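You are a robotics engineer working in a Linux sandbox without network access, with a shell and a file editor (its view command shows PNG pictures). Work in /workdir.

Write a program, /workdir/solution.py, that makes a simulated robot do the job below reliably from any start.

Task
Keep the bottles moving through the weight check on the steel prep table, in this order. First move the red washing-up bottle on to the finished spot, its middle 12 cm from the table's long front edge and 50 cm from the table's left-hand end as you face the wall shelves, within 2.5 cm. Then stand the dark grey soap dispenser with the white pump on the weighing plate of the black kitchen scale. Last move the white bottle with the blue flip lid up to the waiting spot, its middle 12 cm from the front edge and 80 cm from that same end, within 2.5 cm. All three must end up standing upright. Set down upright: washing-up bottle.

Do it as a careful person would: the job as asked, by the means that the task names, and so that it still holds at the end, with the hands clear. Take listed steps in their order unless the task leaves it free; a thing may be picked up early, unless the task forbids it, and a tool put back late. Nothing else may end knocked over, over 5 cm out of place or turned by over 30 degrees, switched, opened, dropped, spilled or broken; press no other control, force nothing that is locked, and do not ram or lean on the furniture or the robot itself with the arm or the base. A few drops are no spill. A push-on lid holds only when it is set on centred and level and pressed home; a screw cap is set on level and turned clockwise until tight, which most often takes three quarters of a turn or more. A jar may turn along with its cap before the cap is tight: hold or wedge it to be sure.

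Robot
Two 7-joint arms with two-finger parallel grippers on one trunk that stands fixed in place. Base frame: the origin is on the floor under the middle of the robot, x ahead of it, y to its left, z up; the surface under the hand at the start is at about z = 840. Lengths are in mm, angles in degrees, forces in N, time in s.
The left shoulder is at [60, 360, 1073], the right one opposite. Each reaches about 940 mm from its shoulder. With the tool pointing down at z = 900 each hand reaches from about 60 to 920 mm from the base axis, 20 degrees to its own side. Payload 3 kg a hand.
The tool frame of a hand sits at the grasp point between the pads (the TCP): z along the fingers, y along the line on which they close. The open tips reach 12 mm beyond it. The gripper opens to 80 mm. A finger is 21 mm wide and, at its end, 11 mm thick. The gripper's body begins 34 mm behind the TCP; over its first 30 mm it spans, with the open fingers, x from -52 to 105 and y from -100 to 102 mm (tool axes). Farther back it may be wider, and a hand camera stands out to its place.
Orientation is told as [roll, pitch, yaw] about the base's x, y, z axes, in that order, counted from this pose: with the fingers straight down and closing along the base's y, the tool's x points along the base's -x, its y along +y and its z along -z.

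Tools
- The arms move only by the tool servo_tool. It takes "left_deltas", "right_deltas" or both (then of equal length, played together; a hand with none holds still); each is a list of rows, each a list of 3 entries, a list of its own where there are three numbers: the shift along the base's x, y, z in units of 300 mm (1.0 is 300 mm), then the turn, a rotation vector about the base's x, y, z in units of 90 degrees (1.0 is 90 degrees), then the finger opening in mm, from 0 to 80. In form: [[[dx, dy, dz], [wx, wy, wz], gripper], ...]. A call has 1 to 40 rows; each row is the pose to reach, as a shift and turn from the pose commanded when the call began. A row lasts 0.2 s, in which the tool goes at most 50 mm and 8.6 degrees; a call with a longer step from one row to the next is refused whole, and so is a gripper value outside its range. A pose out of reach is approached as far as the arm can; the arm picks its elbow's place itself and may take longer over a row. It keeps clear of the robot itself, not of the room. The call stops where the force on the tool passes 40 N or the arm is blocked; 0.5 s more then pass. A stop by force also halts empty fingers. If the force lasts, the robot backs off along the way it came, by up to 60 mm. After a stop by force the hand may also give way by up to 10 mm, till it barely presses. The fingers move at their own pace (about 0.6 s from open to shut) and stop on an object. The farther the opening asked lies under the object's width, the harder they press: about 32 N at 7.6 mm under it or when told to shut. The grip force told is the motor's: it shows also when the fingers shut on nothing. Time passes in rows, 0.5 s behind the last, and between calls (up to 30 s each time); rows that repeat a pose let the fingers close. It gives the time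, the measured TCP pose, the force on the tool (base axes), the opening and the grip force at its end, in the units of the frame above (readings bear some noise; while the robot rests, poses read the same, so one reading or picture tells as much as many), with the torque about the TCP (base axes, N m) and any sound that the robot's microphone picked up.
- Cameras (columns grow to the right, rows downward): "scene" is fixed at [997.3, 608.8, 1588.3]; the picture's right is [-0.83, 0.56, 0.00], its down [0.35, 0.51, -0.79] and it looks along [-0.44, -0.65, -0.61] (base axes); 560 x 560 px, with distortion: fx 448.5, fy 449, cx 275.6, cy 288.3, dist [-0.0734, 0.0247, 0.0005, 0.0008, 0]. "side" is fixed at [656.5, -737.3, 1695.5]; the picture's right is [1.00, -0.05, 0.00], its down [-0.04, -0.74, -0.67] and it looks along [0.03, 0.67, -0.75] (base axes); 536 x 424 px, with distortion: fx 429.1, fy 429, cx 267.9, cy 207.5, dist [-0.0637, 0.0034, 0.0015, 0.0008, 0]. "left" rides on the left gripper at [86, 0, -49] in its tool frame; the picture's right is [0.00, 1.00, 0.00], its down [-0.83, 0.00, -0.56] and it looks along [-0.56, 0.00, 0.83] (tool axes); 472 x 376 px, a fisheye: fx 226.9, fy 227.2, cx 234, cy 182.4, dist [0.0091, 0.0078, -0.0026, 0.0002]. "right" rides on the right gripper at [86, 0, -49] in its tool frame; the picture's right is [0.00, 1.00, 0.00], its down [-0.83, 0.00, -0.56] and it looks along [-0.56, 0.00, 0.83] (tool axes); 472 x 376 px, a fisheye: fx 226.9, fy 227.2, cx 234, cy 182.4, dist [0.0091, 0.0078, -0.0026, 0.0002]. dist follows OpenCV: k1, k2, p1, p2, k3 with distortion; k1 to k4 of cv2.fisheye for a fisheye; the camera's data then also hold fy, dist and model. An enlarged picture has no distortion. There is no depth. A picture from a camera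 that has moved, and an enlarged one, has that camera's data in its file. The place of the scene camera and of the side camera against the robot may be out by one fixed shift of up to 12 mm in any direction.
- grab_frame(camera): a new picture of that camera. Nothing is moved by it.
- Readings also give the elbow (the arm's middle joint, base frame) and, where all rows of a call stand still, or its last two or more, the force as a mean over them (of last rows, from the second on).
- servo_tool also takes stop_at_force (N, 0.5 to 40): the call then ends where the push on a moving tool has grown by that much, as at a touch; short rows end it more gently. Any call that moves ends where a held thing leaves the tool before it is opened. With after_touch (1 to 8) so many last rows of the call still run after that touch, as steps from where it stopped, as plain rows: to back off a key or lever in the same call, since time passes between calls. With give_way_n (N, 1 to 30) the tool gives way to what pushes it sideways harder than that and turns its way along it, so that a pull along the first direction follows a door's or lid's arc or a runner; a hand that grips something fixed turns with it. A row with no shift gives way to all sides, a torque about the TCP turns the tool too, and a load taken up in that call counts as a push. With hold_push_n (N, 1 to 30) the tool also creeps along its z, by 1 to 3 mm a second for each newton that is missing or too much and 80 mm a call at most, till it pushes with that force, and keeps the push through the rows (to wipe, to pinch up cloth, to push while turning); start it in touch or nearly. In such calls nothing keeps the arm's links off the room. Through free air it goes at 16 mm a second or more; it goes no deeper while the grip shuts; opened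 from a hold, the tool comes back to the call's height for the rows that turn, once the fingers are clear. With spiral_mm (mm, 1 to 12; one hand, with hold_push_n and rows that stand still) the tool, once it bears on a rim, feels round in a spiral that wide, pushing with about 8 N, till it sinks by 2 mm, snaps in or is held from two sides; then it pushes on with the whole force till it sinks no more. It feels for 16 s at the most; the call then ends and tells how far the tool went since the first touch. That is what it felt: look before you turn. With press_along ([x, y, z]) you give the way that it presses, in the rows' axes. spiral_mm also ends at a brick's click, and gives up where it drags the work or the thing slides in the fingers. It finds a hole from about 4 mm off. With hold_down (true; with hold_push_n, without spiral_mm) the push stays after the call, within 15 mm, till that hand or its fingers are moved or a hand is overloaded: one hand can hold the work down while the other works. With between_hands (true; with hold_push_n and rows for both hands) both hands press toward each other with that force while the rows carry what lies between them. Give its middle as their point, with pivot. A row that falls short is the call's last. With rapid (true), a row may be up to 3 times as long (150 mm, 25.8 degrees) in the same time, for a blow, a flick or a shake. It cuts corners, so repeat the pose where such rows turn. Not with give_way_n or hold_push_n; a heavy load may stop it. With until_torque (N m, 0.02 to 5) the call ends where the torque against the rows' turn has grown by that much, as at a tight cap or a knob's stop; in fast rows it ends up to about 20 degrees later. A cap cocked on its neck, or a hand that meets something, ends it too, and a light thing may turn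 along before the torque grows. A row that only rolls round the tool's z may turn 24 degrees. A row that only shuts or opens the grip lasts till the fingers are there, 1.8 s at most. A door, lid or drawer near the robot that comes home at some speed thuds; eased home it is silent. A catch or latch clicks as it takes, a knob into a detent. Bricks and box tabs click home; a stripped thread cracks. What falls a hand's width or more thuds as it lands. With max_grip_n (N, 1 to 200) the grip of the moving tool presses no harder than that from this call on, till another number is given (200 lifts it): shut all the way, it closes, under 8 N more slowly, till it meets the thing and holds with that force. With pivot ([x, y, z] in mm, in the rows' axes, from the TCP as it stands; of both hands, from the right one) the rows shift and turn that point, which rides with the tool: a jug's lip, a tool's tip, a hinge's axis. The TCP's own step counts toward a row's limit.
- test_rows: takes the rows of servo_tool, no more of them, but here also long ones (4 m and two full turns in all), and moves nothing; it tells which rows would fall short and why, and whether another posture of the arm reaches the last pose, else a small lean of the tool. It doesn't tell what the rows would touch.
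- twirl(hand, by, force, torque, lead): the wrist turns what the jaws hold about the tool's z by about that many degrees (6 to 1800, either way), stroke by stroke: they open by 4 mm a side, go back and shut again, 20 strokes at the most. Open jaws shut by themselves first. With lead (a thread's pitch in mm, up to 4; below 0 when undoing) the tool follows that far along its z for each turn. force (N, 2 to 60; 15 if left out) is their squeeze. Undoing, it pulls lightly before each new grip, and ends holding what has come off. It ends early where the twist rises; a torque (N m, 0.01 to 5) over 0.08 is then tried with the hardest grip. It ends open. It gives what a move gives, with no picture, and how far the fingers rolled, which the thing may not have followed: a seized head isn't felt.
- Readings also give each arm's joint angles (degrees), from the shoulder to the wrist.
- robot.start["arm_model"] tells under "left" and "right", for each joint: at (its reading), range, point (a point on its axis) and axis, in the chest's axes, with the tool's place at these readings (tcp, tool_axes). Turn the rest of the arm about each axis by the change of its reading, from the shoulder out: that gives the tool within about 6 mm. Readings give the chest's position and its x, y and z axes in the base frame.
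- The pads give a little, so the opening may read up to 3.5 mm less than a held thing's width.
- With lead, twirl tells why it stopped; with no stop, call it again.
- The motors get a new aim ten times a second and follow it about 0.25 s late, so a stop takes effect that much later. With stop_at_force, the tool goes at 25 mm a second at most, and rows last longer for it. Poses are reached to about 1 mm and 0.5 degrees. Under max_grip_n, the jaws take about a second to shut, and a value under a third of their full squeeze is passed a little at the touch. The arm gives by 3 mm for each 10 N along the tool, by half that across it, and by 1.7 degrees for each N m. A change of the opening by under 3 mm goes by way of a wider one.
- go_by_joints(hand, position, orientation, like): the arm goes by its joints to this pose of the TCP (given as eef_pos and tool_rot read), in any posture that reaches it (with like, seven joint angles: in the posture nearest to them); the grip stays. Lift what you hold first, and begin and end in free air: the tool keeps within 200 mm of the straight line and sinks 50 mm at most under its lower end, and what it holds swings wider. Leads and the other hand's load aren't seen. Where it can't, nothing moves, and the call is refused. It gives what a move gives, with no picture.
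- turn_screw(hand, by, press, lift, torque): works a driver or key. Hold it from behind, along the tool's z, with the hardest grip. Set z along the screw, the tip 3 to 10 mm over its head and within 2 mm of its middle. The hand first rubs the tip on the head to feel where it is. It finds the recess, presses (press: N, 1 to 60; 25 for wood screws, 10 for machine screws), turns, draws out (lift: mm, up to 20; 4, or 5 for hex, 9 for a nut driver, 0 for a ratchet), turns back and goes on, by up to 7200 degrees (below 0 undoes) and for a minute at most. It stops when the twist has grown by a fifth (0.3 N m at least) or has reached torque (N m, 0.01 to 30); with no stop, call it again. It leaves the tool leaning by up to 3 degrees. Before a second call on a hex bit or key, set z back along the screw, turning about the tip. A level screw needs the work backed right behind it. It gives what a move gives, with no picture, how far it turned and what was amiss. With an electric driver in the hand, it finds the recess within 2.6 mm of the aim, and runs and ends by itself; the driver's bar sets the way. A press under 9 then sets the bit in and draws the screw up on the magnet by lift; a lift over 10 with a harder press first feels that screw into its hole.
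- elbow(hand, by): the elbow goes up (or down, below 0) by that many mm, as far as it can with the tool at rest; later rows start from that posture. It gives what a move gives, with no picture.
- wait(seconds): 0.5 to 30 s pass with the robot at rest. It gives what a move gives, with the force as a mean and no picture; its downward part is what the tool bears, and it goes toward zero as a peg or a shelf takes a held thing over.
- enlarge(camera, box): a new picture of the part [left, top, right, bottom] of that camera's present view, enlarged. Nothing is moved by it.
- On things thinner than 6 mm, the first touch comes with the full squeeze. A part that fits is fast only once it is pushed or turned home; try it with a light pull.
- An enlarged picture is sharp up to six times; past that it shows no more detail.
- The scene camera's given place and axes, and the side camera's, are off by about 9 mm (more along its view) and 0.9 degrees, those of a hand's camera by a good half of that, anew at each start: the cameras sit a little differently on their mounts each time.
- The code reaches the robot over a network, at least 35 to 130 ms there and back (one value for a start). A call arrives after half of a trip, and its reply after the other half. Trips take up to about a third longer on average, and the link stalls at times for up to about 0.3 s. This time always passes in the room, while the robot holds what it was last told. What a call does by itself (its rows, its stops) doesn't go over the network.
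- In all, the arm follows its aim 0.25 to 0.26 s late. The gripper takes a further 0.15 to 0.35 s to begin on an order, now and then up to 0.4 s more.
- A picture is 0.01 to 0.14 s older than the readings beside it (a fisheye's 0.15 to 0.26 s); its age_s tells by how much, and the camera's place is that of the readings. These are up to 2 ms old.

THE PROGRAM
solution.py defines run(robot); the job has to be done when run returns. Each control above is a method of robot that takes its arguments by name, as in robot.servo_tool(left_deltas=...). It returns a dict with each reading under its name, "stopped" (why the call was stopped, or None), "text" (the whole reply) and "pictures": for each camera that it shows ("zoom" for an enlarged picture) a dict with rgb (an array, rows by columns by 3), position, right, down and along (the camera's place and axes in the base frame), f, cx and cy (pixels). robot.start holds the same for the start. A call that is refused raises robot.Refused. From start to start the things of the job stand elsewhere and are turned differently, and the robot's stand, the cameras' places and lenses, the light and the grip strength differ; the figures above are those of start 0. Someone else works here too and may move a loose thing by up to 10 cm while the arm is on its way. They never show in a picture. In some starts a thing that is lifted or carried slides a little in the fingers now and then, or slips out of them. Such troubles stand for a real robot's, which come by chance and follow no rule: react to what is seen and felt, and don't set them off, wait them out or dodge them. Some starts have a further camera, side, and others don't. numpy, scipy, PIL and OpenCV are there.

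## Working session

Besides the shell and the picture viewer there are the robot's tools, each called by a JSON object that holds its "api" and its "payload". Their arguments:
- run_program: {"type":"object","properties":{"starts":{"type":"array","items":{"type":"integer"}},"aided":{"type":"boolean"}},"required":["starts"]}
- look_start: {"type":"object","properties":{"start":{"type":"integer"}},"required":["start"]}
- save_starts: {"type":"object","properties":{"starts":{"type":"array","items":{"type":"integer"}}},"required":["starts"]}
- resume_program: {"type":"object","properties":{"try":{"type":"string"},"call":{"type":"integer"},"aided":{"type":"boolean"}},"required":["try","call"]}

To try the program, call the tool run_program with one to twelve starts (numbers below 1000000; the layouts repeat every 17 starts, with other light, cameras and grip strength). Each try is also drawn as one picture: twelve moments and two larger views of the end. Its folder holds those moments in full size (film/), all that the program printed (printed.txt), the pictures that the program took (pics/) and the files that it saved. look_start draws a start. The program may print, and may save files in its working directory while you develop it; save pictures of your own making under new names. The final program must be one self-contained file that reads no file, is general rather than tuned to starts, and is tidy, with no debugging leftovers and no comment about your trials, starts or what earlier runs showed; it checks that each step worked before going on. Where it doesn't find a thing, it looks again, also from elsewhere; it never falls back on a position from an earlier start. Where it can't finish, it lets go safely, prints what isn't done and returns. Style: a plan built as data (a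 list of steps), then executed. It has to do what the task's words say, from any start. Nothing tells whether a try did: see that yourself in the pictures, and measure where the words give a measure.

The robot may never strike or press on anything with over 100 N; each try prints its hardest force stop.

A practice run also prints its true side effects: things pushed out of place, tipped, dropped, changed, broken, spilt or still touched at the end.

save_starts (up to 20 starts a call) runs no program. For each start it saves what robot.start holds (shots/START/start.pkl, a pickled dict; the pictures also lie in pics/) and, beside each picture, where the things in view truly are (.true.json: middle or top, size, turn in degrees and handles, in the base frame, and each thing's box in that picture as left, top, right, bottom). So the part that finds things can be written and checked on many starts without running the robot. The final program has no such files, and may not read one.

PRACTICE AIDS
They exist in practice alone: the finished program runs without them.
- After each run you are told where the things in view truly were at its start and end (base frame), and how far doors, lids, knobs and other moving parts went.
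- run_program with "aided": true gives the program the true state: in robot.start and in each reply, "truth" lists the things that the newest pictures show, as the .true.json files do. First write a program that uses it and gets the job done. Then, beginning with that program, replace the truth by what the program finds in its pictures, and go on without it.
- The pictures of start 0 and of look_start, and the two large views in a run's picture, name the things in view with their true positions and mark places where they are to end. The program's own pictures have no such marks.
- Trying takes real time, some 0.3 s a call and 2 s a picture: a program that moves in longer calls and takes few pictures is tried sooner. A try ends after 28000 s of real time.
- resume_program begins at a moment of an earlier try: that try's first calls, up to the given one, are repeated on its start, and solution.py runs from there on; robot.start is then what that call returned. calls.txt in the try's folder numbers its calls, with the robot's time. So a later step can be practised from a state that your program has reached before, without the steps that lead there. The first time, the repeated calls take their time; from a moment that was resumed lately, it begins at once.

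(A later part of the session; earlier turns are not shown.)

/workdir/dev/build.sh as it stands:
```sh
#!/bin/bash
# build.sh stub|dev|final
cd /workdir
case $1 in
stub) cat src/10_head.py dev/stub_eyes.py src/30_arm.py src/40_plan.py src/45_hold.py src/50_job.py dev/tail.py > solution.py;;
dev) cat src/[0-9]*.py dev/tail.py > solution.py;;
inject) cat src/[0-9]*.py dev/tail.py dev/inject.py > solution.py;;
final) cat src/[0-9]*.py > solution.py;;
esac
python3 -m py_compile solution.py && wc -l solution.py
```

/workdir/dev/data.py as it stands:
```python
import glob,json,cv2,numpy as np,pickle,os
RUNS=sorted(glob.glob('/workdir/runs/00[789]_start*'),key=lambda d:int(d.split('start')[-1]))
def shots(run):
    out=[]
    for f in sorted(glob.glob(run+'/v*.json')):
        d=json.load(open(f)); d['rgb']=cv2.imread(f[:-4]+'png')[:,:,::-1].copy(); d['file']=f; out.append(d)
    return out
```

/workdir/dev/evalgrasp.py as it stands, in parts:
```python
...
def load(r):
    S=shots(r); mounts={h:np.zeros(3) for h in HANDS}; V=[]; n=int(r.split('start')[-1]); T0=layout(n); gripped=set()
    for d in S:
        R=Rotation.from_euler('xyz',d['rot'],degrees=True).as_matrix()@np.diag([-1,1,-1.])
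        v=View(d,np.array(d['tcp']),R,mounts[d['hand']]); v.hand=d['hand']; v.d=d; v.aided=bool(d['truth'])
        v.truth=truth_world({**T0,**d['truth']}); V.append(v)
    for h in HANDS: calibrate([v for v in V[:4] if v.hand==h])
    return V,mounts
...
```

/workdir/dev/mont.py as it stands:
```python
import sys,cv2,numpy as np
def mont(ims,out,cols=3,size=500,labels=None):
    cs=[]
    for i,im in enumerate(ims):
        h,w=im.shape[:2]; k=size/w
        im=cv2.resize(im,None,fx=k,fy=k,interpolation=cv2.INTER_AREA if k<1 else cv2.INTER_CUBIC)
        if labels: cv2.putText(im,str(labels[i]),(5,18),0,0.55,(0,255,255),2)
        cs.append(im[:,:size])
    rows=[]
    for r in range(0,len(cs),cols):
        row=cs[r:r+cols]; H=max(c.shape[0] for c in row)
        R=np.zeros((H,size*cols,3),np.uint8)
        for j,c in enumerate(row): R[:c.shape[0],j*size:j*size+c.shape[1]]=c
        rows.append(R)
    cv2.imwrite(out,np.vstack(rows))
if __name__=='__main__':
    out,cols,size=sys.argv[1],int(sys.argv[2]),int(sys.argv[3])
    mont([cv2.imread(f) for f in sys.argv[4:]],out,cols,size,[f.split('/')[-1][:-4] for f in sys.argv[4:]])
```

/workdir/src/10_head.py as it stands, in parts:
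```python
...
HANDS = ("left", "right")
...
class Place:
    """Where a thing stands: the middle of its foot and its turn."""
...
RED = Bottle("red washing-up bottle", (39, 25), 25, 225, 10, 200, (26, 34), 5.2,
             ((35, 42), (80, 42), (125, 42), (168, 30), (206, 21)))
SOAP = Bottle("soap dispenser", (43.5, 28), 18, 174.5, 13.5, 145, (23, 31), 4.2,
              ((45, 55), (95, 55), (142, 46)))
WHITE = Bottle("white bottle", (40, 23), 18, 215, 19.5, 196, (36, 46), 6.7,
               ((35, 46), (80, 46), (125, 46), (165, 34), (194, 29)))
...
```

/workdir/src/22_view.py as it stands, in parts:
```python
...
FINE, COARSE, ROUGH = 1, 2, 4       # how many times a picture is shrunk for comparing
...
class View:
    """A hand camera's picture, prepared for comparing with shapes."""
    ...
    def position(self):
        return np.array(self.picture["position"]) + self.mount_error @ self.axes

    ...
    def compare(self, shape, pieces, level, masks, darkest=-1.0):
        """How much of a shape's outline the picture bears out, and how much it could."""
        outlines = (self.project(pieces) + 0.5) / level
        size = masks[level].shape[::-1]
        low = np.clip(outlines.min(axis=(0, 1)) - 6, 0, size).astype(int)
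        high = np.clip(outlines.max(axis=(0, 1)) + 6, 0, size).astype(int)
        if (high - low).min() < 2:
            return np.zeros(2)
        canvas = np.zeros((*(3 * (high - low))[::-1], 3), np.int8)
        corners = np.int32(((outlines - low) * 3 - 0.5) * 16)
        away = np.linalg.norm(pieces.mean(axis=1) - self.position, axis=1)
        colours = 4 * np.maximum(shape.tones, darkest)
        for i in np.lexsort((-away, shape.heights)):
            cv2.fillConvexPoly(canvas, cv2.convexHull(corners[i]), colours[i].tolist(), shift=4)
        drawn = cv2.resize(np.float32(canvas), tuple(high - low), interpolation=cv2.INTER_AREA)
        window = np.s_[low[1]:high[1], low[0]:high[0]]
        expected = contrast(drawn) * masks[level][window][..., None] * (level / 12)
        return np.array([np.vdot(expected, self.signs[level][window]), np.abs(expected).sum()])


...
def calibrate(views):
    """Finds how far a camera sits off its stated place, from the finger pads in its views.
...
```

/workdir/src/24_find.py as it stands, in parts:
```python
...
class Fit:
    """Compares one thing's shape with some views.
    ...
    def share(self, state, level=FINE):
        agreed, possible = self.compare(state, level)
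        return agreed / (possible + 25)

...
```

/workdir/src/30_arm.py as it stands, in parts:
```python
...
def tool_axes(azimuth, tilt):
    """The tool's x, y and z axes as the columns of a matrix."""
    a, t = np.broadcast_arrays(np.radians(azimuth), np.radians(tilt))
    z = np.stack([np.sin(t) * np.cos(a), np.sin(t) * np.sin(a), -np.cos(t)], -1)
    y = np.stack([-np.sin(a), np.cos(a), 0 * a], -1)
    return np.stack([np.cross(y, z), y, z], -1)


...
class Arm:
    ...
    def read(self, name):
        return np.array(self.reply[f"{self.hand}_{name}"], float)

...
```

```bash
cd /workdir && cat > dev/evalbf.py <<'E'
exec(open('/workdir/dev/vlib.py').read())
import multiprocessing as mp,re
def one(r):
    L=open(r+'/log.txt').read().split('\n'); out=[]; S=shots(r); mounts={h:np.zeros(3) for h in HANDS}; V={}
    for d in S:
        R=Rotation.from_euler('xyz',d['rot'],degrees=True).as_matrix()@np.diag([-1,1,-1.])
        V[int(d['file'][-8:-5])]=(d,np.array(d['tcp']),R,mounts[d['hand']])
    first=[View(*a) for a in list(V.values())[:4]]
    calibrate(first[:2]); calibrate(first[2:])
    for i,l in enumerate(L):
        m=re.match(r'(?:see|SEE) follow (\w+).*? \((-?\d+), (-?\d+), (-?\d+), (\d+)\)',l)
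        if m: last=m
        if 'between_fingers' in l:
            v=View(*V[int(L[i-1].split()[0])]); b={'red':RED,'soap':SOAP,'white':WHITE}[last[1]]; p=Place(*map(float,last.groups()[1:]))
            tilt=round(np.degrees(np.arccos(-v.tool_axes[2,2])))
            if tilt>10:
                f=Fit(b,[v],{b:p},p); out.append((r[14:],last[1],tilt,*[round(float(f.share((*p.xy,p.yaw),k)),2) for k in (COARSE,ROUGH)]))
    return out
with mp.Pool(2) as p: R=sum(p.map(one,sorted(glob.glob('/workdir/runs/020*')+glob.glob('/workdir/runs/014_start56')+glob.glob('/workdir/runs/012_start36')),1),[])
for x in R: print(*x)
E
python3 dev/evalbf.py > /tmp/a.txt
python3 - <<'E'
def rep(f,a,b):
    s=open(f).read(); assert s.count(a)==1,(f,a); open(f,'w').write(s.replace(a,b))
rep('src/22_view.py','''        for i in np.lexsort((-away, shape.heights)):
''','''        overhead = pieces[..., 2].min(axis=1) > self.position[2]
        for i in np.lexsort((-away, np.where(overhead, -shape.heights, shape.heights))):
''')
E
python3 dev/evalbf.py > /tmp/b.txt; paste /tmp/a.txt <(cut -d' ' -f4- /tmp/b.txt)
```

```text
012_start36 soap 50 0.17 0.29	0.48 0.49
014_start56 soap 42 0.23 0.26	0.23 0.26
020_start60 soap 42 0.27 0.31	0.27 0.31
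020_start63 soap 42 0.33 0.43	0.33 0.43
020_start64 soap 42 0.27 0.29	0.27 0.3
020_start65 soap 42 0.29 0.29	0.28 0.3
020_start66 soap 50 -0.03 0.06	0.19 0.33
020_start67 red 20 0.18 0.2	0.18 0.2
020_start67 red 20 0.16 0.18	0.16 0.18
020_start67 soap 42 0.28 0.27	0.28 0.28
020_start67 soap 42 0.33 0.28	0.33 0.29
020_start68 soap 30 0.35 0.36	0.35 0.36
020_start69 soap 42 0.44 0.42	0.44 0.42
020_start70 soap 50 0.16 0.31	0.32 0.43
020_start70 soap 42 0.27 0.33	0.27 0.33
020_start71 soap 30 0.33 0.35	0.33 0.35
020_start72 soap 42 0.42 0.37	0.42 0.37
020_start73 soap 42 0.29 0.3	0.3 0.3
```

```bash
cd /workdir && dev/build.sh final && cp solution.py dev/final_v2.py; awk 'length>100{print FILENAME":"FNR": "length}' solution.py
```

```text
1159 solution.py
```

{"api": "run_program", "payload": {"starts": [74,75,76,77,78,79,80,81,82,83,84,85]}}

```text
start 74: the program ran to its end; ended at 307 s after 139 calls; force stops 0; side effects: none; picture: runs/021_start74/film.png
truly, at the start (base frame, mm): washing-up liquid middle [661.0, 131.0, 952.0], turned 0.0 degrees; front of the prep table top [640.0, -130.0, 840.0], turned 0.0 degrees; grey soap dispenser middle [706.0, -400.0, 912.0], turned -37.0 degrees; kitchen scale pan top [918.0, -140.0, 858.0], turned -90.0 degrees; cream cleaner middle [541.0, -482.0, 943.0], turned 0.0 degrees; cream cleaner flip lid middle [541.0, -482.0, 1050.0], turned to -0.0 degrees (shut 0.0, open 150.0); soap pump middle [700.0, -403.0, 1006.0], slid to -0.0 (shut 0.0, open 13.0); kitchen scale tare button middle [814.0, -195.0, 859.0], slid to -0.0 (shut 0.0, open 2.0); scrubbing brush middle [849.0, 97.0, 882.0], turned 80.0 degrees
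truly, at the end (base frame, mm): washing-up liquid middle [631.0, 228.0, 952.0], turned 0.0 degrees; front of the prep table top [640.0, -130.0, 840.0], turned 0.0 degrees; grey soap dispenser middle [917.0, -140.0, 930.0], turned 79.0 degrees; kitchen scale pan top [918.0, -140.0, 858.0], turned -90.0 degrees; cream cleaner middle [629.0, -65.0, 943.0], turned 0.0 degrees
truly, parts that move: cream cleaner flip lid turns from 0 (shut) to 150 (open) degrees: -0 at the start, -0 to 0.3 on the way, -0 at the end; soap pump slides from 0 (shut) to 13 (open) mm: -0 at the start, -0 to 0.1 on the way, -0 at the end; kitchen scale tare button slides from 0 (shut) to 2 (open) mm: -0 at the start, -0 to -0 on the way, -0 at the end; spray bottle trigger turns from 0 (shut) to 20 (open) degrees: -0 at the start, -0 to -0 on the way, -0 at the end
Done: the red washing-up bottle stands on the finished spot, 8 mm from its middle.
Done: the soap dispenser stands on the scale's weighing plate, 3 mm from its middle.
Done: the white bottle stands on the waiting spot, 3 mm from its middle.

start 75: the program ran to its end; ended at 362 s after 169 calls; force stops 0; side effects: none; picture: runs/021_start75/film.png
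truly, at the start (base frame, mm): washing-up liquid middle [716.0, 70.0, 952.0], turned 0.0 degrees; front of the prep table top [640.0, -130.0, 840.0], turned 0.0 degrees; grey soap dispenser middle [638.0, -329.0, 912.0], turned -109.0 degrees; kitchen scale pan top [918.0, -140.0, 858.0], turned -90.0 degrees; cream cleaner middle [573.0, -433.0, 943.0], turned 0.0 degrees; soap pump middle [633.0, -324.0, 1006.0], slid to -0.0 (shut 0.0, open 13.0); cream cleaner flip lid middle [573.0, -433.0, 1050.0], turned to -0.0 degrees (shut 0.0, open 150.0); scrubbing brush middle [849.0, 97.0, 882.0], turned 80.0 degrees; kitchen scale tare button middle [814.0, -195.0, 859.0], slid to -0.0 (shut 0.0, open 2.0); sink plug middle [830.0, 290.0, 858.0], turned 0.0 degrees; tomato middle [870.0, -380.0, 869.0], turned 0.0 degrees; sponge middle [910.0, 230.0, 856.0]
truly, at the end (base frame, mm): washing-up liquid middle [629.0, 236.0, 952.0], turned 0.0 degrees; front of the prep table top [640.0, -130.0, 840.0], turned 0.0 degrees; grey soap dispenser middle [917.0, -140.0, 930.0], turned -169.0 degrees; kitchen scale pan top [918.0, -140.0, 858.0], turned -90.0 degrees; cream cleaner middle [629.0, -62.0, 943.0], turned -5.0 degrees
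truly, parts that move: soap pump slides from 0 (shut) to 13 (open) mm: -0 at the start, -0 to -0 on the way, -0 at the end; cream cleaner flip lid turns from 0 (shut) to 150 (open) degrees: -0 at the start, -0 to 0.4 on the way, -0 at the end; kitchen scale tare button slides from 0 (shut) to 2 (open) mm: -0 at the start, -0 to -0 on the way, -0 at the end; spray bottle trigger turns from 0 (shut) to 20 (open) degrees: -0 at the start, -0 to -0 on the way, -0 at the end
Done: the red washing-up bottle stands on the finished spot, 1 mm from its middle.
Done: the soap dispenser stands on the scale's weighing plate, 2 mm from its middle.
Done: the white bottle stands on the waiting spot, 2 mm from its middle.

start 76: the program ran to its end; ended at 261 s after 117 calls; force stops 0; side effects: none; picture: runs/021_start76/film.png
truly, at the start (base frame, mm): washing-up liquid middle [708.0, 102.0, 952.0], turned 0.0 degrees; front of the prep table top [640.0, -180.0, 840.0], turned 0.0 degrees; grey soap dispenser middle [716.0, -136.0, 912.0], turned -127.0 degrees; kitchen scale pan top [918.0, -190.0, 858.0], turned -90.0 degrees; cream cleaner middle [607.0, -357.0, 943.0], turned 0.0 degrees; cream cleaner flip lid middle [607.0, -357.0, 1050.0], turned to -0.0 degrees (shut 0.0, open 150.0); soap pump middle [713.0, -130.0, 1006.0], slid to -0.0 (shut 0.0, open 13.0); sink plug middle [830.0, 240.0, 858.0], turned 0.0 degrees; scrubbing brush middle [849.0, 47.0, 882.0], turned 80.0 degrees; sponge middle [910.0, 180.0, 856.0]; kitchen scale tare button middle [814.0, -245.0, 859.0], slid to -0.0 (shut 0.0, open 2.0)
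truly, at the end (base frame, mm): washing-up liquid middle [632.0, 184.0, 952.0], turned 0.0 degrees; front of the prep table top [640.0, -180.0, 840.0], turned 0.0 degrees; grey soap dispenser middle [914.0, -196.0, 930.0], turned -158.0 degrees; kitchen scale pan top [918.0, -190.0, 858.0], turned -90.0 degrees; cream cleaner middle [635.0, -113.0, 943.0], turned -1.0 degrees
truly, parts that move: cream cleaner flip lid turns from 0 (shut) to 150 (open) degrees: -0 at the start, -0 to 0.4 on the way, -0 at the end; soap pump slides from 0 (shut) to 13 (open) mm: -0 at the start, -0 to -0 on the way, -0 at the end; kitchen scale tare button slides from 0 (shut) to 2 (open) mm: -0 at the start, -0 to -0 on the way, -0 at the end; spray bottle trigger turns from 0 (shut) to 20 (open) degrees: -0 at the start, -0 to -0 on the way, -0 at the end
Done: the red washing-up bottle stands on the finished spot, 3 mm from its middle.
Done: the soap dispenser stands on the scale's weighing plate, 9 mm from its middle.
Done: the white bottle stands on the waiting spot, 3 mm from its middle.

start 77: the program ran to its end; ended at 267 s after 118 calls; force stops 0; side effects: none; picture: runs/021_start77/film.png
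truly, at the start (base frame, mm): washing-up liquid middle [550.0, 87.0, 952.0], turned 0.0 degrees; front of the prep table top [640.0, -130.0, 840.0], turned 0.0 degrees; grey soap dispenser middle [715.0, -186.0, 912.0], turned 56.0 degrees; kitchen scale pan top [918.0, -140.0, 858.0], turned -90.0 degrees; cream cleaner middle [562.0, -371.0, 943.0], turned 0.0 degrees; cream cleaner flip lid middle [562.0, -371.0, 1050.0], turned to -0.0 degrees (shut 0.0, open 150.0); soap pump middle [718.0, -192.0, 1006.0], slid to -0.0 (shut 0.0, open 13.0); tomato middle [870.0, -380.0, 869.0], turned 0.0 degrees; kitchen scale tare button middle [814.0, -195.0, 859.0], slid to -0.0 (shut 0.0, open 2.0); tomato middle [870.0, -470.0, 869.0], turned 80.0 degrees; scrubbing brush middle [849.0, 97.0, 882.0], turned 80.0 degrees; lemon middle [870.0, -560.0, 872.0], turned 160.0 degrees
truly, at the end (base frame, mm): washing-up liquid middle [628.0, 239.0, 952.0], turned 0.0 degrees; front of the prep table top [640.0, -130.0, 840.0], turned 0.0 degrees; grey soap dispenser middle [918.0, -141.0, 930.0], turned 57.0 degrees; kitchen scale pan top [918.0, -140.0, 858.0], turned -90.0 degrees; cream cleaner middle [629.0, -61.0, 943.0], turned 0.0 degrees
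truly, parts that move: cream cleaner flip lid turns from 0 (shut) to 150 (open) degrees: -0 at the start, -0 to 0.4 on the way, -0 at the end; soap pump slides from 0 (shut) to 13 (open) mm: -0 at the start, -0 to -0 on the way, -0 at the end; kitchen scale tare button slides from 0 (shut) to 2 (open) mm: -0 at the start, -0 to -0 on the way, -0 at the end; spray bottle trigger turns from 0 (shut) to 20 (open) degrees: -0 at the start, -0 to -0 on the way, -0 at the end
Done: the red washing-up bottle stands on the finished spot, 1 mm from its middle.
Done: the soap dispenser stands on the scale's weighing plate, 1 mm from its middle.
Done: the white bottle stands on the waiting spot, 1 mm from its middle.

start 78: the program ran to its end; ended at 334 s after 165 calls; force stops 0; side effects: none; picture: runs/021_start78/film.png
truly, at the start (base frame, mm): washing-up liquid middle [715.0, 119.0, 952.0], turned 0.0 degrees; front of the prep table top [640.0, -130.0, 840.0], turned 0.0 degrees; grey soap dispenser middle [565.0, -109.0, 912.0], turned 178.0 degrees; kitchen scale pan top [918.0, -140.0, 858.0], turned -90.0 degrees; cream cleaner middle [722.0, -515.0, 943.0], turned 0.0 degrees; soap pump middle [568.0, -103.0, 1006.0], slid to -0.0 (shut 0.0, open 13.0); cream cleaner flip lid middle [722.0, -515.0, 1050.0], turned to -0.0 degrees (shut 0.0, open 150.0); scrubbing brush middle [849.0, 97.0, 882.0], turned 80.0 degrees; sink plug middle [830.0, 290.0, 858.0], turned 0.0 degrees
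truly, at the end (base frame, mm): washing-up liquid middle [629.0, 234.0, 952.0], turned 0.0 degrees; front of the prep table top [640.0, -130.0, 840.0], turned 0.0 degrees; grey soap dispenser middle [915.0, -140.0, 930.0], turned 178.0 degrees; kitchen scale pan top [918.0, -140.0, 858.0], turned -90.0 degrees; cream cleaner middle [627.0, -66.0, 943.0], turned 4.0 degrees
truly, parts that move: soap pump slides from 0 (shut) to 13 (open) mm: -0 at the start, -0 to -0 on the way, -0 at the end; cream cleaner flip lid turns from 0 (shut) to 150 (open) degrees: -0 at the start, -0 to 0.4 on the way, -0 at the end; kitchen scale tare button slides from 0 (shut) to 2 (open) mm: -0 at the start, -0 to -0 on the way, -0 at the end; spray bottle trigger turns from 0 (shut) to 20 (open) degrees: -0 at the start, -0 to -0 on the way, -0 at the end
Done: the red washing-up bottle stands on the finished spot, 2 mm from its middle.
Done: the soap dispenser stands on the scale's weighing plate, 5 mm from its middle.
Done: the white bottle stands on the waiting spot, 2 mm from its middle.

start 79: the program ran to its end; ended at 258 s after 117 calls; force stops 0; side effects: none; picture: runs/021_start79/film.png
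truly, at the start (base frame, mm): washing-up liquid middle [574.0, 229.0, 952.0], turned 0.0 degrees; front of the prep table top [640.0, -80.0, 840.0], turned 0.0 degrees; grey soap dispenser middle [693.0, -75.0, 912.0], turned 152.0 degrees; kitchen scale pan top [918.0, -90.0, 858.0], turned -90.0 degrees; cream cleaner middle [559.0, -186.0, 943.0], turned 0.0 degrees; cream cleaner flip lid middle [559.0, -186.0, 1050.0], turned to -0.0 degrees (shut 0.0, open 150.0); soap pump middle [698.0, -71.0, 1006.0], slid to -0.0 (shut 0.0, open 13.0); sink plug middle [830.0, 340.0, 858.0], turned 0.0 degrees; scrubbing brush middle [849.0, 147.0, 882.0], turned 80.0 degrees; kitchen scale tare button middle [814.0, -145.0, 859.0], slid to -0.0 (shut 0.0, open 2.0); sponge middle [910.0, 280.0, 856.0]
truly, at the end (base frame, mm): washing-up liquid middle [631.0, 286.0, 952.0], turned 0.0 degrees; front of the prep table top [640.0, -80.0, 840.0], turned 0.0 degrees; grey soap dispenser middle [901.0, -93.0, 930.0], turned 155.0 degrees; kitchen scale pan top [918.0, -90.0, 858.0], turned -90.0 degrees; cream cleaner middle [627.0, -14.0, 943.0], turned 0.0 degrees
truly, parts that move: cream cleaner flip lid turns from 0 (shut) to 150 (open) degrees: -0 at the start, -0 to 0.4 on the way, -0 at the end; soap pump slides from 0 (shut) to 13 (open) mm: -0 at the start, -0 to -0 on the way, -0 at the end; kitchen scale tare button slides from 0 (shut) to 2 (open) mm: -0 at the start, -0 to -0 on the way, -0 at the end; spray bottle trigger turns from 0 (shut) to 20 (open) degrees: -0 at the start, -0 to -0 on the way, -0 at the end
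Done: the red washing-up bottle stands on the finished spot, 2 mm from its middle.
Done: the soap dispenser stands on the scale's weighing plate, 19 mm from its middle.
Done: the white bottle stands on the waiting spot, 3 mm from its middle.

start 80: the program ran to its end; ended at 453 s after 187 calls; force stops 0; side effects: soap dispenser tipped; picture: runs/021_start80/film.png
truly, at the start (base frame, mm): washing-up liquid middle [644.0, 100.0, 952.0], turned 0.0 degrees; front of the prep table top [690.0, -180.0, 840.0], turned 0.0 degrees; grey soap dispenser middle [672.0, -396.0, 912.0], turned -170.0 degrees; kitchen scale pan top [968.0, -190.0, 858.0], turned -90.0 degrees; cream cleaner middle [585.0, -200.0, 943.0], turned 0.0 degrees; cream cleaner flip lid middle [585.0, -200.0, 1050.0], turned to -0.0 degrees (shut 0.0, open 150.0); soap pump middle [674.0, -390.0, 1006.0], slid to -0.0 (shut 0.0, open 13.0); sink plug middle [880.0, 240.0, 858.0], turned 0.0 degrees; scrubbing brush middle [899.0, 47.0, 882.0], turned 80.0 degrees; sponge middle [960.0, 180.0, 856.0]
truly, at the end (base frame, mm): washing-up liquid middle [679.0, 186.0, 952.0], turned 0.0 degrees; front of the prep table top [690.0, -180.0, 840.0], turned 0.0 degrees; grey soap dispenser middle [749.0, -207.0, 867.0], turned 86.0 degrees; kitchen scale pan top [968.0, -190.0, 858.0], turned -90.0 degrees; cream cleaner middle [668.0, -555.0, 943.0], turned 1.0 degrees; soap pump middle [655.0, -204.0, 874.0], slid to -0.0 (shut 0.0, open 13.0); kitchen scale tare button middle [864.0, -245.0, 859.0], slid to -0.0 (shut 0.0, open 2.0); cream cleaner flip lid middle [668.0, -556.0, 1050.0], turned to -0.0 degrees (shut 0.0, open 150.0); kitchen scale middle [950.0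, -190.0, 849.0], turned -90.0 degrees; tomato middle [920.0, -430.0, 869.0], turned 0.0 degrees; scrubbing brush middle [899.0, 47.0, 882.0], turned 80.0 degrees; tomato middle [920.0, -520.0, 869.0], turned 80.0 degrees; tomato middle [1010.0, -440.0, 870.0], turned 40.0 degrees
truly, parts that move: cream cleaner flip lid turns from 0 (shut) to 150 (open) degrees: -0 at the start, -0 to 0.1 on the way, -0 at the end; soap pump slides from 0 (shut) to 13 (open) mm: -0 at the start, -0 to 0.1 on the way, -0 at the end; kitchen scale tare button slides from 0 (shut) to 2 (open) mm: -0 at the start, -0 to -0 on the way, -0 at the end
Stopped: not found: white bottle, soap dispenser
Done: the red washing-up bottle stands on the finished spot, 2 mm from its middle.
Not done: the soap dispenser is not on the scale's weighing plate.
Not done: the white bottle is not on the waiting spot.

start 81: the program ran to its end; ended at 313 s after 138 calls; force stops 0; side effects: none; picture: runs/021_start81/film.png
truly, at the start (base frame, mm): washing-up liquid middle [568.0, 40.0, 952.0], turned 0.0 degrees; front of the prep table top [640.0, -180.0, 840.0], turned 0.0 degrees; grey soap dispenser middle [589.0, -78.0, 912.0], turned 20.0 degrees; kitchen scale pan top [918.0, -190.0, 858.0], turned -90.0 degrees; cream cleaner middle [572.0, -324.0, 943.0], turned 0.0 degrees; cream cleaner flip lid middle [572.0, -324.0, 1050.0], turned to -0.0 degrees (shut 0.0, open 150.0); soap pump middle [588.0, -85.0, 1006.0], slid to -0.0 (shut 0.0, open 13.0); kitchen scale tare button middle [814.0, -245.0, 859.0], slid to -0.0 (shut 0.0, open 2.0); tomato middle [870.0, -430.0, 869.0], turned 0.0 degrees; sink plug middle [830.0, 240.0, 858.0], turned 0.0 degrees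; scrubbing brush middle [849.0, 47.0, 882.0], turned 80.0 degrees; tomato middle [870.0, -520.0, 869.0], turned 80.0 degrees; kitchen scale middle [900.0, -190.0, 849.0], turned -90.0 degrees
truly, at the end (base frame, mm): washing-up liquid middle [629.0, 184.0, 952.0], turned 0.0 degrees; front of the prep table top [640.0, -180.0, 840.0], turned 0.0 degrees; grey soap dispenser middle [918.0, -184.0, 930.0], turned 95.0 degrees; kitchen scale pan top [918.0, -190.0, 858.0], turned -90.0 degrees; cream cleaner middle [631.0, -116.0, 943.0], turned 0.0 degrees
truly, parts that move: cream cleaner flip lid turns from 0 (shut) to 150 (open) degrees: -0 at the start, -0 to 0.5 on the way, -0 at the end; soap pump slides from 0 (shut) to 13 (open) mm: -0 at the start, -0 to -0 on the way, -0 at the end; kitchen scale tare button slides from 0 (shut) to 2 (open) mm: -0 at the start, -0 to -0 on the way, -0 at the end; spray bottle trigger turns from 0 (shut) to 20 (open) degrees: -0 at the start, -0 to -0 on the way, -0 at the end
Done: the red washing-up bottle stands on the finished spot, 2 mm from its middle.
Done: the soap dispenser stands on the scale's weighing plate, 4 mm from its middle.
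Done: the white bottle stands on the waiting spot, 3 mm from its middle.

start 82: the program ran to its end; ended at 330 s after 155 calls; force stops 0; side effects: none; picture: runs/021_start82/film.png
truly, at the start (base frame, mm): washing-up liquid middle [576.0, 179.0, 952.0], turned 0.0 degrees; front of the prep table top [640.0, -130.0, 840.0], turned 0.0 degrees; grey soap dispenser middle [567.0, -264.0, 912.0], turned -170.0 degrees; kitchen scale pan top [918.0, -140.0, 858.0], turned -90.0 degrees; cream cleaner middle [675.0, -287.0, 943.0], turned 0.0 degrees; cream cleaner flip lid middle [675.0, -287.0, 1050.0], turned to -0.0 degrees (shut 0.0, open 150.0); soap pump middle [569.0, -258.0, 1006.0], slid to -0.0 (shut 0.0, open 13.0); kitchen scale tare button middle [814.0, -195.0, 859.0], slid to -0.0 (shut 0.0, open 2.0); scrubbing brush middle [849.0, 97.0, 882.0], turned 80.0 degrees; tomato middle [870.0, -380.0, 869.0], turned 0.0 degrees; sink plug middle [830.0, 290.0, 858.0], turned 0.0 degrees; tomato middle [870.0, -470.0, 869.0], turned 80.0 degrees
truly, at the end (base frame, mm): washing-up liquid middle [632.0, 240.0, 952.0], turned 0.0 degrees; front of the prep table top [640.0, -130.0, 840.0], turned 0.0 degrees; grey soap dispenser middle [913.0, -137.0, 930.0], turned 174.0 degrees; kitchen scale pan top [918.0, -140.0, 858.0], turned -90.0 degrees; cream cleaner middle [630.0, -59.0, 943.0], turned 0.0 degrees
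truly, parts that move: cream cleaner flip lid turns from 0 (shut) to 150 (open) degrees: -0 at the start, -0 to 0.5 on the way, -0 at the end; soap pump slides from 0 (shut) to 13 (open) mm: -0 at the start, -0 to -0 on the way, -0 at the end; kitchen scale tare button slides from 0 (shut) to 2 (open) mm: -0 at the start, -0 to -0 on the way, -0 at the end; spray bottle trigger turns from 0 (shut) to 20 (open) degrees: -0 at the start, -0 to -0 on the way, -0 at the end
Done: the red washing-up bottle stands on the finished spot, 3 mm from its middle.
Done: the soap dispenser stands on the scale's weighing plate, 8 mm from its middle.
Done: the white bottle stands on the waiting spot, 5 mm from its middle.

start 83: the program ran to its end; ended at 291 s after 137 calls; force stops 0; side effects: none; picture: runs/021_start83/film.png
truly, at the start (base frame, mm): washing-up liquid middle [611.0, 82.0, 952.0], turned 0.0 degrees; front of the prep table top [690.0, -180.0, 840.0], turned 0.0 degrees; grey soap dispenser middle [632.0, -305.0, 912.0], turned 25.0 degrees; kitchen scale pan top [968.0, -190.0, 858.0], turned -90.0 degrees; cream cleaner middle [805.0, -320.0, 943.0], turned 0.0 degrees; soap pump middle [632.0, -312.0, 1006.0], slid to -0.0 (shut 0.0, open 13.0); cream cleaner flip lid middle [805.0, -320.0, 1050.0], turned to -0.0 degrees (shut 0.0, open 150.0); sink plug middle [880.0, 240.0, 858.0], turned 0.0 degrees; scrubbing brush middle [899.0, 47.0, 882.0], turned 80.0 degrees; kitchen scale tare button middle [864.0, -245.0, 859.0], slid to -0.0 (shut 0.0, open 2.0)
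truly, at the end (base frame, mm): washing-up liquid middle [682.0, 192.0, 952.0], turned 0.0 degrees; front of the prep table top [690.0, -180.0, 840.0], turned 0.0 degrees; grey soap dispenser middle [956.0, -197.0, 930.0], turned 74.0 degrees; kitchen scale pan top [968.0, -190.0, 858.0], turned -90.0 degrees; cream cleaner middle [680.0, -109.0, 943.0], turned 0.0 degrees
truly, parts that move: soap pump slides from 0 (shut) to 13 (open) mm: -0 at the start, -0 to 0.2 on the way, -0 at the end; cream cleaner flip lid turns from 0 (shut) to 150 (open) degrees: -0 at the start, -0 to 0.2 on the way, -0 at the end; kitchen scale tare button slides from 0 (shut) to 2 (open) mm: -0 at the start, -0 to -0 on the way, -0 at the end; spray bottle trigger turns from 0 (shut) to 20 (open) degrees: -0 at the start, -0 to -0 on the way, -0 at the end
Done: the red washing-up bottle stands on the finished spot, 3 mm from its middle.
Done: the soap dispenser stands on the scale's weighing plate, 15 mm from its middle.
Done: the white bottle stands on the waiting spot, 2 mm from its middle.

start 84: the program ran to its end; ended at 327 s after 148 calls; force stops 0; side effects: none; picture: runs/021_start84/film.png
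truly, at the start (base frame, mm): washing-up liquid middle [718.0, -50.0, 952.0], turned 0.0 degrees; front of the prep table top [640.0, -130.0, 840.0], turned 0.0 degrees; grey soap dispenser middle [639.0, 61.0, 912.0], turned -78.0 degrees; kitchen scale pan top [918.0, -140.0, 858.0], turned -90.0 degrees; cream cleaner middle [692.0, -312.0, 943.0], turned 0.0 degrees; cream cleaner flip lid middle [692.0, -312.0, 1050.0], turned to -0.0 degrees (shut 0.0, open 150.0); soap pump middle [633.0, 63.0, 1006.0], slid to -0.0 (shut 0.0, open 13.0); sink plug middle [830.0, 290.0, 858.0], turned 0.0 degrees; scrubbing brush middle [849.0, 97.0, 882.0], turned 80.0 degrees; sponge middle [910.0, 230.0, 856.0]; kitchen scale tare button middle [814.0, -195.0, 859.0], slid to -0.0 (shut 0.0, open 2.0)
truly, at the end (base frame, mm): washing-up liquid middle [632.0, 236.0, 952.0], turned -15.0 degrees; front of the prep table top [640.0, -130.0, 840.0], turned 0.0 degrees; grey soap dispenser middle [920.0, -143.0, 930.0], turned 177.0 degrees; kitchen scale pan top [918.0, -140.0, 858.0], turned -90.0 degrees; cream cleaner middle [631.0, -61.0, 943.0], turned 1.0 degrees
truly, parts that move: cream cleaner flip lid turns from 0 (shut) to 150 (open) degrees: -0 at the start, -0 to 0.3 on the way, -0 at the end; soap pump slides from 0 (shut) to 13 (open) mm: -0 at the start, -0 to -0 on the way, -0 at the end; kitchen scale tare button slides from 0 (shut) to 2 (open) mm: -0 at the start, -0 to -0 on the way, -0 at the end; spray bottle trigger turns from 0 (shut) to 20 (open) degrees: -0 at the start, -0 to -0 on the way, -0 at the end
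Done: the red washing-up bottle stands on the finished spot, 3 mm from its middle.
Done: the soap dispenser stands on the scale's weighing plate, 3 mm from its middle.
Done: the white bottle stands on the waiting spot, 3 mm from its middle.

start 85: the program ran to its end; ended at 254 s after 118 calls; force stops 0; side effects: none; picture: runs/021_start85/film.png
truly, at the start (base frame, mm): washing-up liquid middle [627.0, 286.0, 952.0], turned 0.0 degrees; front of the prep table top [640.0, -180.0, 840.0], turned 0.0 degrees; grey soap dispenser middle [687.0, -107.0, 912.0], turned 130.0 degrees; kitchen scale pan top [918.0, -190.0, 858.0], turned -90.0 degrees; cream cleaner middle [536.0, -447.0, 943.0], turned 0.0 degrees; cream cleaner flip lid middle [536.0, -447.0, 1050.0], turned to -0.0 degrees (shut 0.0, open 150.0); soap pump middle [693.0, -105.0, 1006.0], slid to -0.0 (shut 0.0, open 13.0); kitchen scale tare button middle [814.0, -245.0, 859.0], slid to -0.0 (shut 0.0, open 2.0)
truly, at the end (base frame, mm): washing-up liquid middle [627.0, 186.0, 952.0], turned 0.0 degrees; front of the prep table top [640.0, -180.0, 840.0], turned 0.0 degrees; grey soap dispenser middle [917.0, -192.0, 930.0], turned 129.0 degrees; kitchen scale pan top [918.0, -190.0, 858.0], turned -90.0 degrees; cream cleaner middle [627.0, -113.0, 943.0], turned -3.0 degrees
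truly, parts that move: cream cleaner flip lid turns from 0 (shut) to 150 (open) degrees: -0 at the start, -0 to 0.3 on the way, -0 at the end; soap pump slides from 0 (shut) to 13 (open) mm: -0 at the start, -0 to -0 on the way, -0 at the end; kitchen scale tare button slides from 0 (shut) to 2 (open) mm: -0 at the start, -0 to -0 on the way, -0 at the end; spray bottle trigger turns from 0 (shut) to 20 (open) degrees: -0 at the start, -0 to -0 on the way, -0 at the end
Done: the red washing-up bottle stands on the finished spot, 3 mm from its middle.
Done: the soap dispenser stands on the scale's weighing plate, 2 mm from its middle.
Done: the white bottle stands on the waiting spot, 2 mm from its middle.
```

View /workdir/runs/021_start80/film.png

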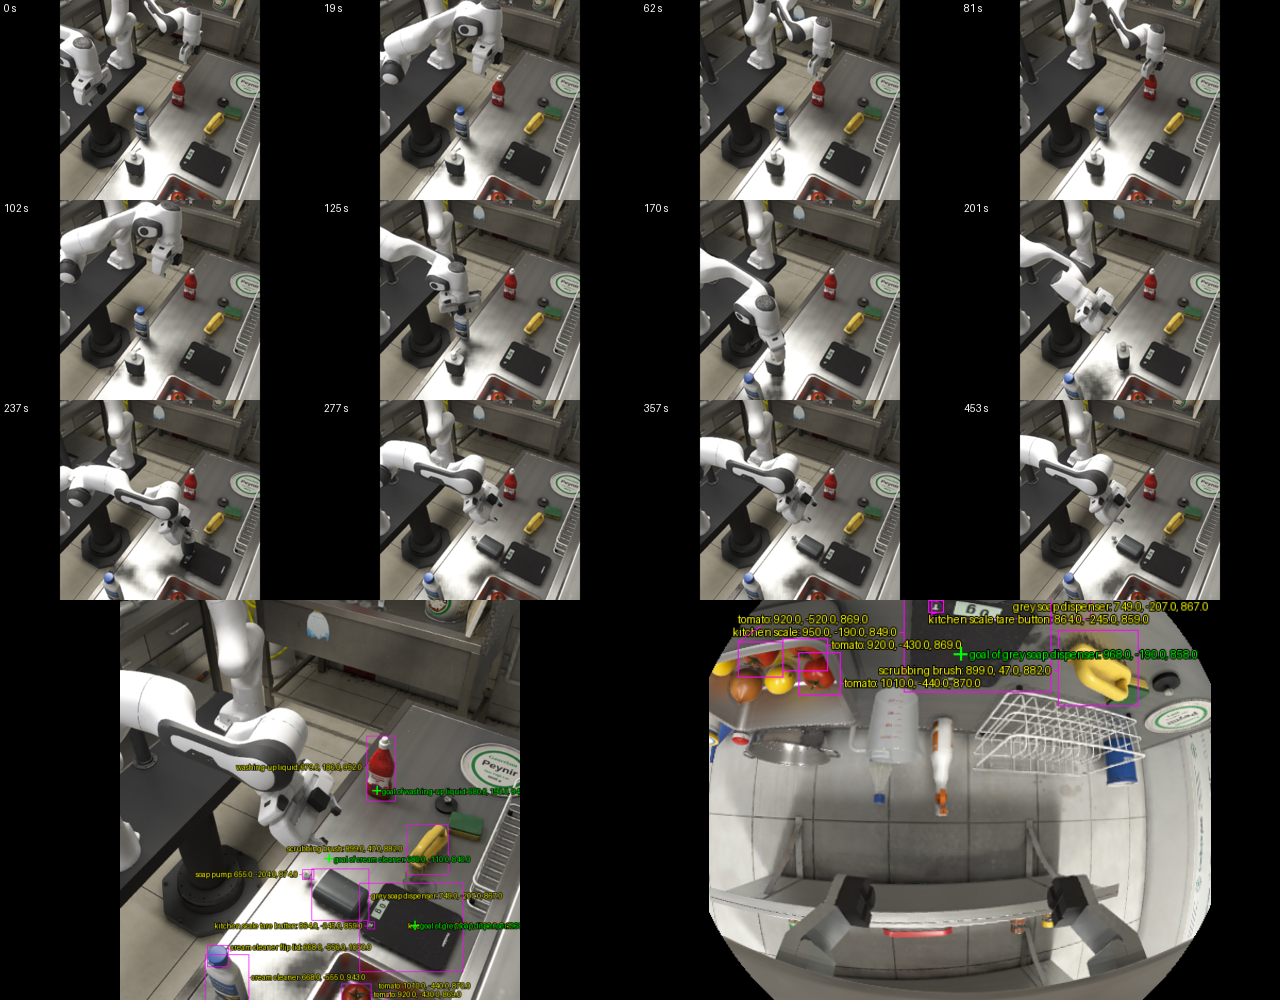

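```bash
cd /workdir && awk '{printf "%s %s %s | ", $1,$2,substr($4,1,1)} NR%12==0{print ""}' runs/021_start80/calls.txt; echo; python3 - <<'E'
import json,glob,numpy as np
for f in sorted(glob.glob('/workdir/runs/021_start80/pics/*.json')):
    d=json.load(open(f)); print(f.split('/')[-1],d['position'],np.round(d['along'],2))
E
```

```text
1 2.7 s | 2 6.0 s | 3 7.1 w | 4 7.2 g | 5 10.4 s | 6 11.5 w | 7 11.7 g | 8 14.9 s | 9 19.1 s | 10 20.3 w | 11 20.4 g | 12 23.5 s | 
13 24.6 w | 14 24.8 g | 15 57.1 s | 16 61.0 s | 17 62.1 w | 18 62.2 g | 19 66.0 s | 20 67.2 w | 21 67.3 g | 22 69.4 s | 23 70.4 s | 24 71.6 w | 
25 76.0 s | 26 77.2 w | 27 79.0 s | 28 81.2 s | 29 82.7 s | 30 83.8 w | 31 83.9 g | 32 85.0 s | 33 89.0 s | 34 90.1 w | 35 90.2 g | 36 93.3 s | 
37 94.4 w | 38 94.5 g | 39 97.6 s | 40 101.9 s | 41 103.0 w | 42 103.1 g | 43 106.1 s | 44 107.2 w | 45 107.4 g | 46 118.4 s | 47 119.5 w | 48 119.6 g | 
49 123.5 s | 50 124.6 w | 51 124.7 g | 52 127.1 s | 53 128.4 s | 54 129.6 w | 55 142.9 s | 56 151.7 s | 57 152.9 w | 58 154.8 s | 59 156.5 s | 60 157.9 s | 
61 159.0 w | 62 159.2 g | 63 160.2 s | 64 165.9 s | 65 167.0 w | 66 167.1 g | 67 170.2 s | 68 171.3 w | 69 171.5 g | 70 175.3 s | 71 176.5 w | 72 176.6 g | 
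73 178.5 s | 74 179.5 s | 75 180.8 w | 76 187.0 s | 77 188.2 w | 78 189.9 s | 79 191.8 s | 80 193.2 s | 81 194.3 w | 82 194.5 g | 83 195.8 s | 84 199.3 s | 
85 200.5 w | 86 200.6 g | 87 206.7 s | 88 207.8 w | 89 207.9 g | 90 211.9 s | 91 213.1 w | 92 213.2 g | 93 215.5 s | 94 216.5 s | 95 217.7 w | 96 221.7 s | 
97 222.9 w | 98 224.5 s | 99 225.7 s | 100 226.9 w | 101 230.2 s | 102 231.5 s | 103 232.7 w | 104 233.5 s | 105 234.6 s | 106 235.8 w | 107 236.6 s | 108 237.6 s | 
109 238.9 w | 110 239.7 s | 111 240.9 s | 112 242.2 w | 113 243.0 s | 114 244.1 s | 115 245.3 w | 116 246.1 s | 117 247.2 s | 118 248.4 w | 119 249.2 s | 120 250.3 s | 
121 251.5 w | 122 252.7 w | 123 253.9 w | 124 258.2 s | 125 260.3 s | 126 261.7 s | 127 262.8 w | 128 263.0 g | 129 264.8 s | 130 265.7 s | 131 268.1 s | 132 269.2 w | 
133 269.4 g | 134 272.6 s | 135 273.7 w | 136 273.8 g | 137 276.9 s | 138 277.9 s | 139 279.1 w | 140 279.2 g | 141 280.2 s | 142 281.4 w | 143 281.5 g | 144 309.2 s | 
145 312.9 s | 146 314.1 w | 147 314.2 g | 148 317.4 s | 149 318.5 w | 150 318.6 g | 151 321.2 s | 152 322.3 s | 153 323.4 w | 154 323.5 g | 155 324.6 s | 156 325.7 w | 
157 325.8 g | 158 356.9 s | 159 359.3 s | 160 360.4 w | 161 360.6 g | 162 363.6 s | 163 364.8 w | 164 364.9 g | 165 368.1 s | 166 369.2 s | 167 370.3 w | 168 370.4 g | 
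169 371.5 s | 170 372.6 w | 171 372.7 g | 172 403.8 s | 173 407.6 s | 174 408.7 w | 175 408.9 g | 176 412.0 s | 177 413.1 w | 178 413.3 g | 179 415.8 s | 180 416.9 s | 
181 418.0 w | 182 418.1 g | 183 419.2 s | 184 420.3 w | 185 420.4 g | 186 451.7 s | 187 452.7 s | 
000_left.json [548.8, 229.0, 1151.7] [ 0.56 -0.   -0.83]
000_right.json [346.6, -309.3, 1216.5] [ 0.56  0.   -0.83]
000_scene.json [1060.3, -823.7, 1962.3] [-0.34  0.57 -0.74]
000_side.json [359.8, -1100.2, 2264.5] [ 0.19  0.6  -0.77]
005_left.json [574.8, 599.9, 1305.3] [ 0.25  0.   -0.97]
009_left.json [543.7, 229.2, 1343.2] [ 0.41  0.   -0.91]
014_right.json [595.7, -98.3, 1330.2] [ 0.56  0.   -0.83]
018_right.json [543.8, -427.6, 1344.9] [ 0.41  0.   -0.91]
023_left.json [556.6, 106.0, 1157.7] [ 0.56 -0.04 -0.82]
027_left.json [557.7, 105.9, 1089.6] [ 0.56 -0.04 -0.82]
040_left.json [593.1, 190.8, 1158.8] [ 0.56 -0.04 -0.83]
045_left.json [575.4, 601.9, 1304.7] [ 0.25  0.   -0.97]
049_left.json [541.6, 231.4, 1344.8] [ 0.41  0.   -0.91]
054_right.json [594.8, -101.3, 1328.2] [ 0.56  0.   -0.83]
057_right.json [542.4, -431.6, 1343.5] [ 0.41  0.   -0.91]
062_right.json [526.2, -140.2, 1158.8] [ 0.4  -0.4  -0.83]
065_right.json [526.1, -138.6, 1084.8] [ 0.4  -0.4  -0.83]
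079_right.json [607.9, -495.5, 1154.5] [ 0.4  -0.39 -0.83]
084_right.json [626.1, -465.8, 1159.4] [ 0.3   0.47 -0.83]
088_right.json [626.1, -469.6, 1105.6] [ 0.3   0.47 -0.83]
091_right.json [624.8, -468.9, 1034.9] [ 0.3   0.47 -0.83]
103_right.json [678.1, -287.3, 1103.6] [ 0.57 -0.03 -0.82]
108_right.json [621.7, -320.4, 1122.2] [ 0.97  0.2  -0.1 ]
111_right.json [622.1, -320.7, 996.4] [ 0.97  0.21 -0.1 ]
115_right.json [673.9, -311.5, 951.4] [ 0.97  0.21 -0.1 ]
155_right.json [691.4, -215.6, 1011.1] [ 0.97  0.21 -0.08]
160_left.json [574.6, 597.5, 1306.9] [ 0.24  0.   -0.97]
163_left.json [544.3, 231.5, 1343.1] [ 0.41  0.01 -0.91]
168_right.json [687.6, -215.9, 1117.7] [ 0.98  0.21 -0.05]
171_right.json [686.9, -216.3, 1118.6] [ 0.98  0.21 -0.05]
176_left.json [587.6, 143.3, 1305.5] [ 0.28  0.   -0.96]
179_left.json [622.7, 470.0, 1313.6] [ 0.41  0.   -0.91]
183_right.json [678.7, -225.7, 1121.4] [ 0.98  0.21 -0.06]
187_right.json [676.2, -227.3, 1120.9] [ 0.98  0.2  -0.06]
192_left.json [576.1, 599.3, 1304.5] [ 0.25 -0.   -0.97]
195_left.json [540.7, 231.2, 1342.9] [ 0.41  0.   -0.91]
199_right.json [668.3, -235.4, 1122.5] [ 0.98  0.2  -0.07]
202_right.json [665.9, -236.6, 1123.8] [ 0.98  0.19 -0.08]
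207_left.json [588.7, 146.0, 1306.5] [ 0.29  0.   -0.96]
210_left.json [621.1, 471.1, 1312.5] [ 0.41  0.   -0.91]
214_right.json [656.7, -246.6, 1125.8] [ 0.98  0.19 -0.09]
217_right.json [653.9, -248.5, 1125.5] [ 0.98  0.19 -0.1 ]
```

```bash
cd /workdir && cat > dev/probe.py <<'E'
import cv2, numpy as np
def run(robot):
    o=robot.start
    for h in ('right',):
        print(h,o['t'],o[h+'_eef_pos'],o[h+'_tool_rot'],'F',o[h+'_force'],'T',o[h+'_torque'],'w',o[h+'_width'],o[h+'_grip_force'],o[h+'_joint angles'],o[h+'_elbow'])
    print(o.get('stopped'), o.get('sound'))
    print([l for l in o['text'].split('\n') if not l.startswith(('left','right','truth','chest'))])
    for t in o.get('truth',[]):
        if 'grey soap' in t['name']: print(t)
E
cp dev/probe.py solution.py; python3 -c "
import pickle; S=pickle.load(open('shots/0/start.pkl','rb')); m=S['arm_model']['right']; print(m.keys() if isinstance(m,dict) else m); 
for j in m['joints']: print(j)"
```

```text
dict_keys(['at', 'range', 'point', 'axis', 'slides', 'tcp', 'tool_axes'])Traceback (most recent call last):
  File "<string>", line 3, in <module>
    for j in m['joints']: print(j)
             ~^^^^^^^^^^
KeyError: 'joints'
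```

{"api": "resume_program", "payload": {"try": "021_start80", "call": 101, "aided": true}}

```text
start 80: the program ran to its end; ended at 229 s after 0 calls; force stops 0; side effects: soap dispenser is still touched; picture: runs/022_start80/film.png
truly, at the start (base frame, mm): washing-up liquid middle [644.0, 100.0, 952.0], turned 0.0 degrees; front of the prep table top [690.0, -180.0, 840.0], turned 0.0 degrees; grey soap dispenser middle [672.0, -396.0, 912.0], turned -170.0 degrees; kitchen scale pan top [968.0, -190.0, 858.0], turned -90.0 degrees; cream cleaner middle [585.0, -200.0, 943.0], turned 0.0 degrees; cream cleaner flip lid middle [585.0, -200.0, 1050.0], turned to -0.0 degrees (shut 0.0, open 150.0); soap pump middle [674.0, -390.0, 1006.0], slid to -0.0 (shut 0.0, open 13.0); sink plug middle [880.0, 240.0, 858.0], turned 0.0 degrees; scrubbing brush middle [899.0, 47.0, 882.0], turned 80.0 degrees; sponge middle [960.0, 180.0, 856.0]
truly, at the end (base frame, mm): washing-up liquid middle [679.0, 186.0, 952.0], turned 0.0 degrees; front of the prep table top [690.0, -180.0, 840.0], turned 0.0 degrees; grey soap dispenser middle [845.0, -184.0, 941.0], turned 129.0 degrees; kitchen scale pan top [968.0, -190.0, 858.0], turned -90.0 degrees; cream cleaner middle [668.0, -555.0, 943.0], turned 1.0 degrees; soap pump middle [851.0, -183.0, 1035.0], slid to -0.0 (shut 0.0, open 13.0); kitchen scale tare button middle [864.0, -245.0, 859.0], slid to -0.0 (shut 0.0, open 2.0); kitchen scale middle [950.0, -190.0, 849.0], turned -90.0 degrees; scrubbing brush middle [899.0, 47.0, 882.0], turned 80.0 degrees; tomato middle [920.0, -430.0, 869.0], turned 0.0 degrees; tomato middle [1010.0, -440.0, 870.0], turned 40.0 degrees; measuring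 jug middle [1160.0, -320.0, 912.0], turned -90.0 degrees; tomato middle [920.0, -520.0, 869.0], turned 80.0 degrees; steel pan middle [970.0, -520.0, 890.0], turned -90.0 degrees; lemon middle [1015.0, -530.0, 872.0], turned 120.0 degrees; cream cleaner flip lid middle [668.0, -556.0, 1050.0], turned to -0.0 degrees (shut 0.0, open 150.0)
truly, parts that move: cream cleaner flip lid turns from 0 (shut) to 150 (open) degrees: -0 at the start, -0 to 0.2 on the way, -0 at the end; soap pump slides from 0 (shut) to 13 (open) mm: -0 at the start, -0 to -0 on the way, -0 at the end; kitchen scale tare button slides from 0 (shut) to 2 (open) mm: -0 at the start, -0 to -0 on the way, -0 at the end
right 228.5 [843.9, -184.3, 1014.3] [-0.4, -50.3, 12.0] F [-0.1, 0.8, -5.4] T [0.0, -0.08, -0.02] w 26.8 33.0 [9.4, 56.5, 12.3, 41.3, 161.1, -33.1, -169.3] [363.7, -290.9, 1181.0]
None None
['t: 228.5']
{'name': 'grey soap dispenser', 'centre': [845.0, -184.0, 940.0], 'size': [87.0, 56.0, 144.0], 'yaw': 129.0, 'tilt': 0, 'foot_top_z': [868.0, 1013.0]}
```

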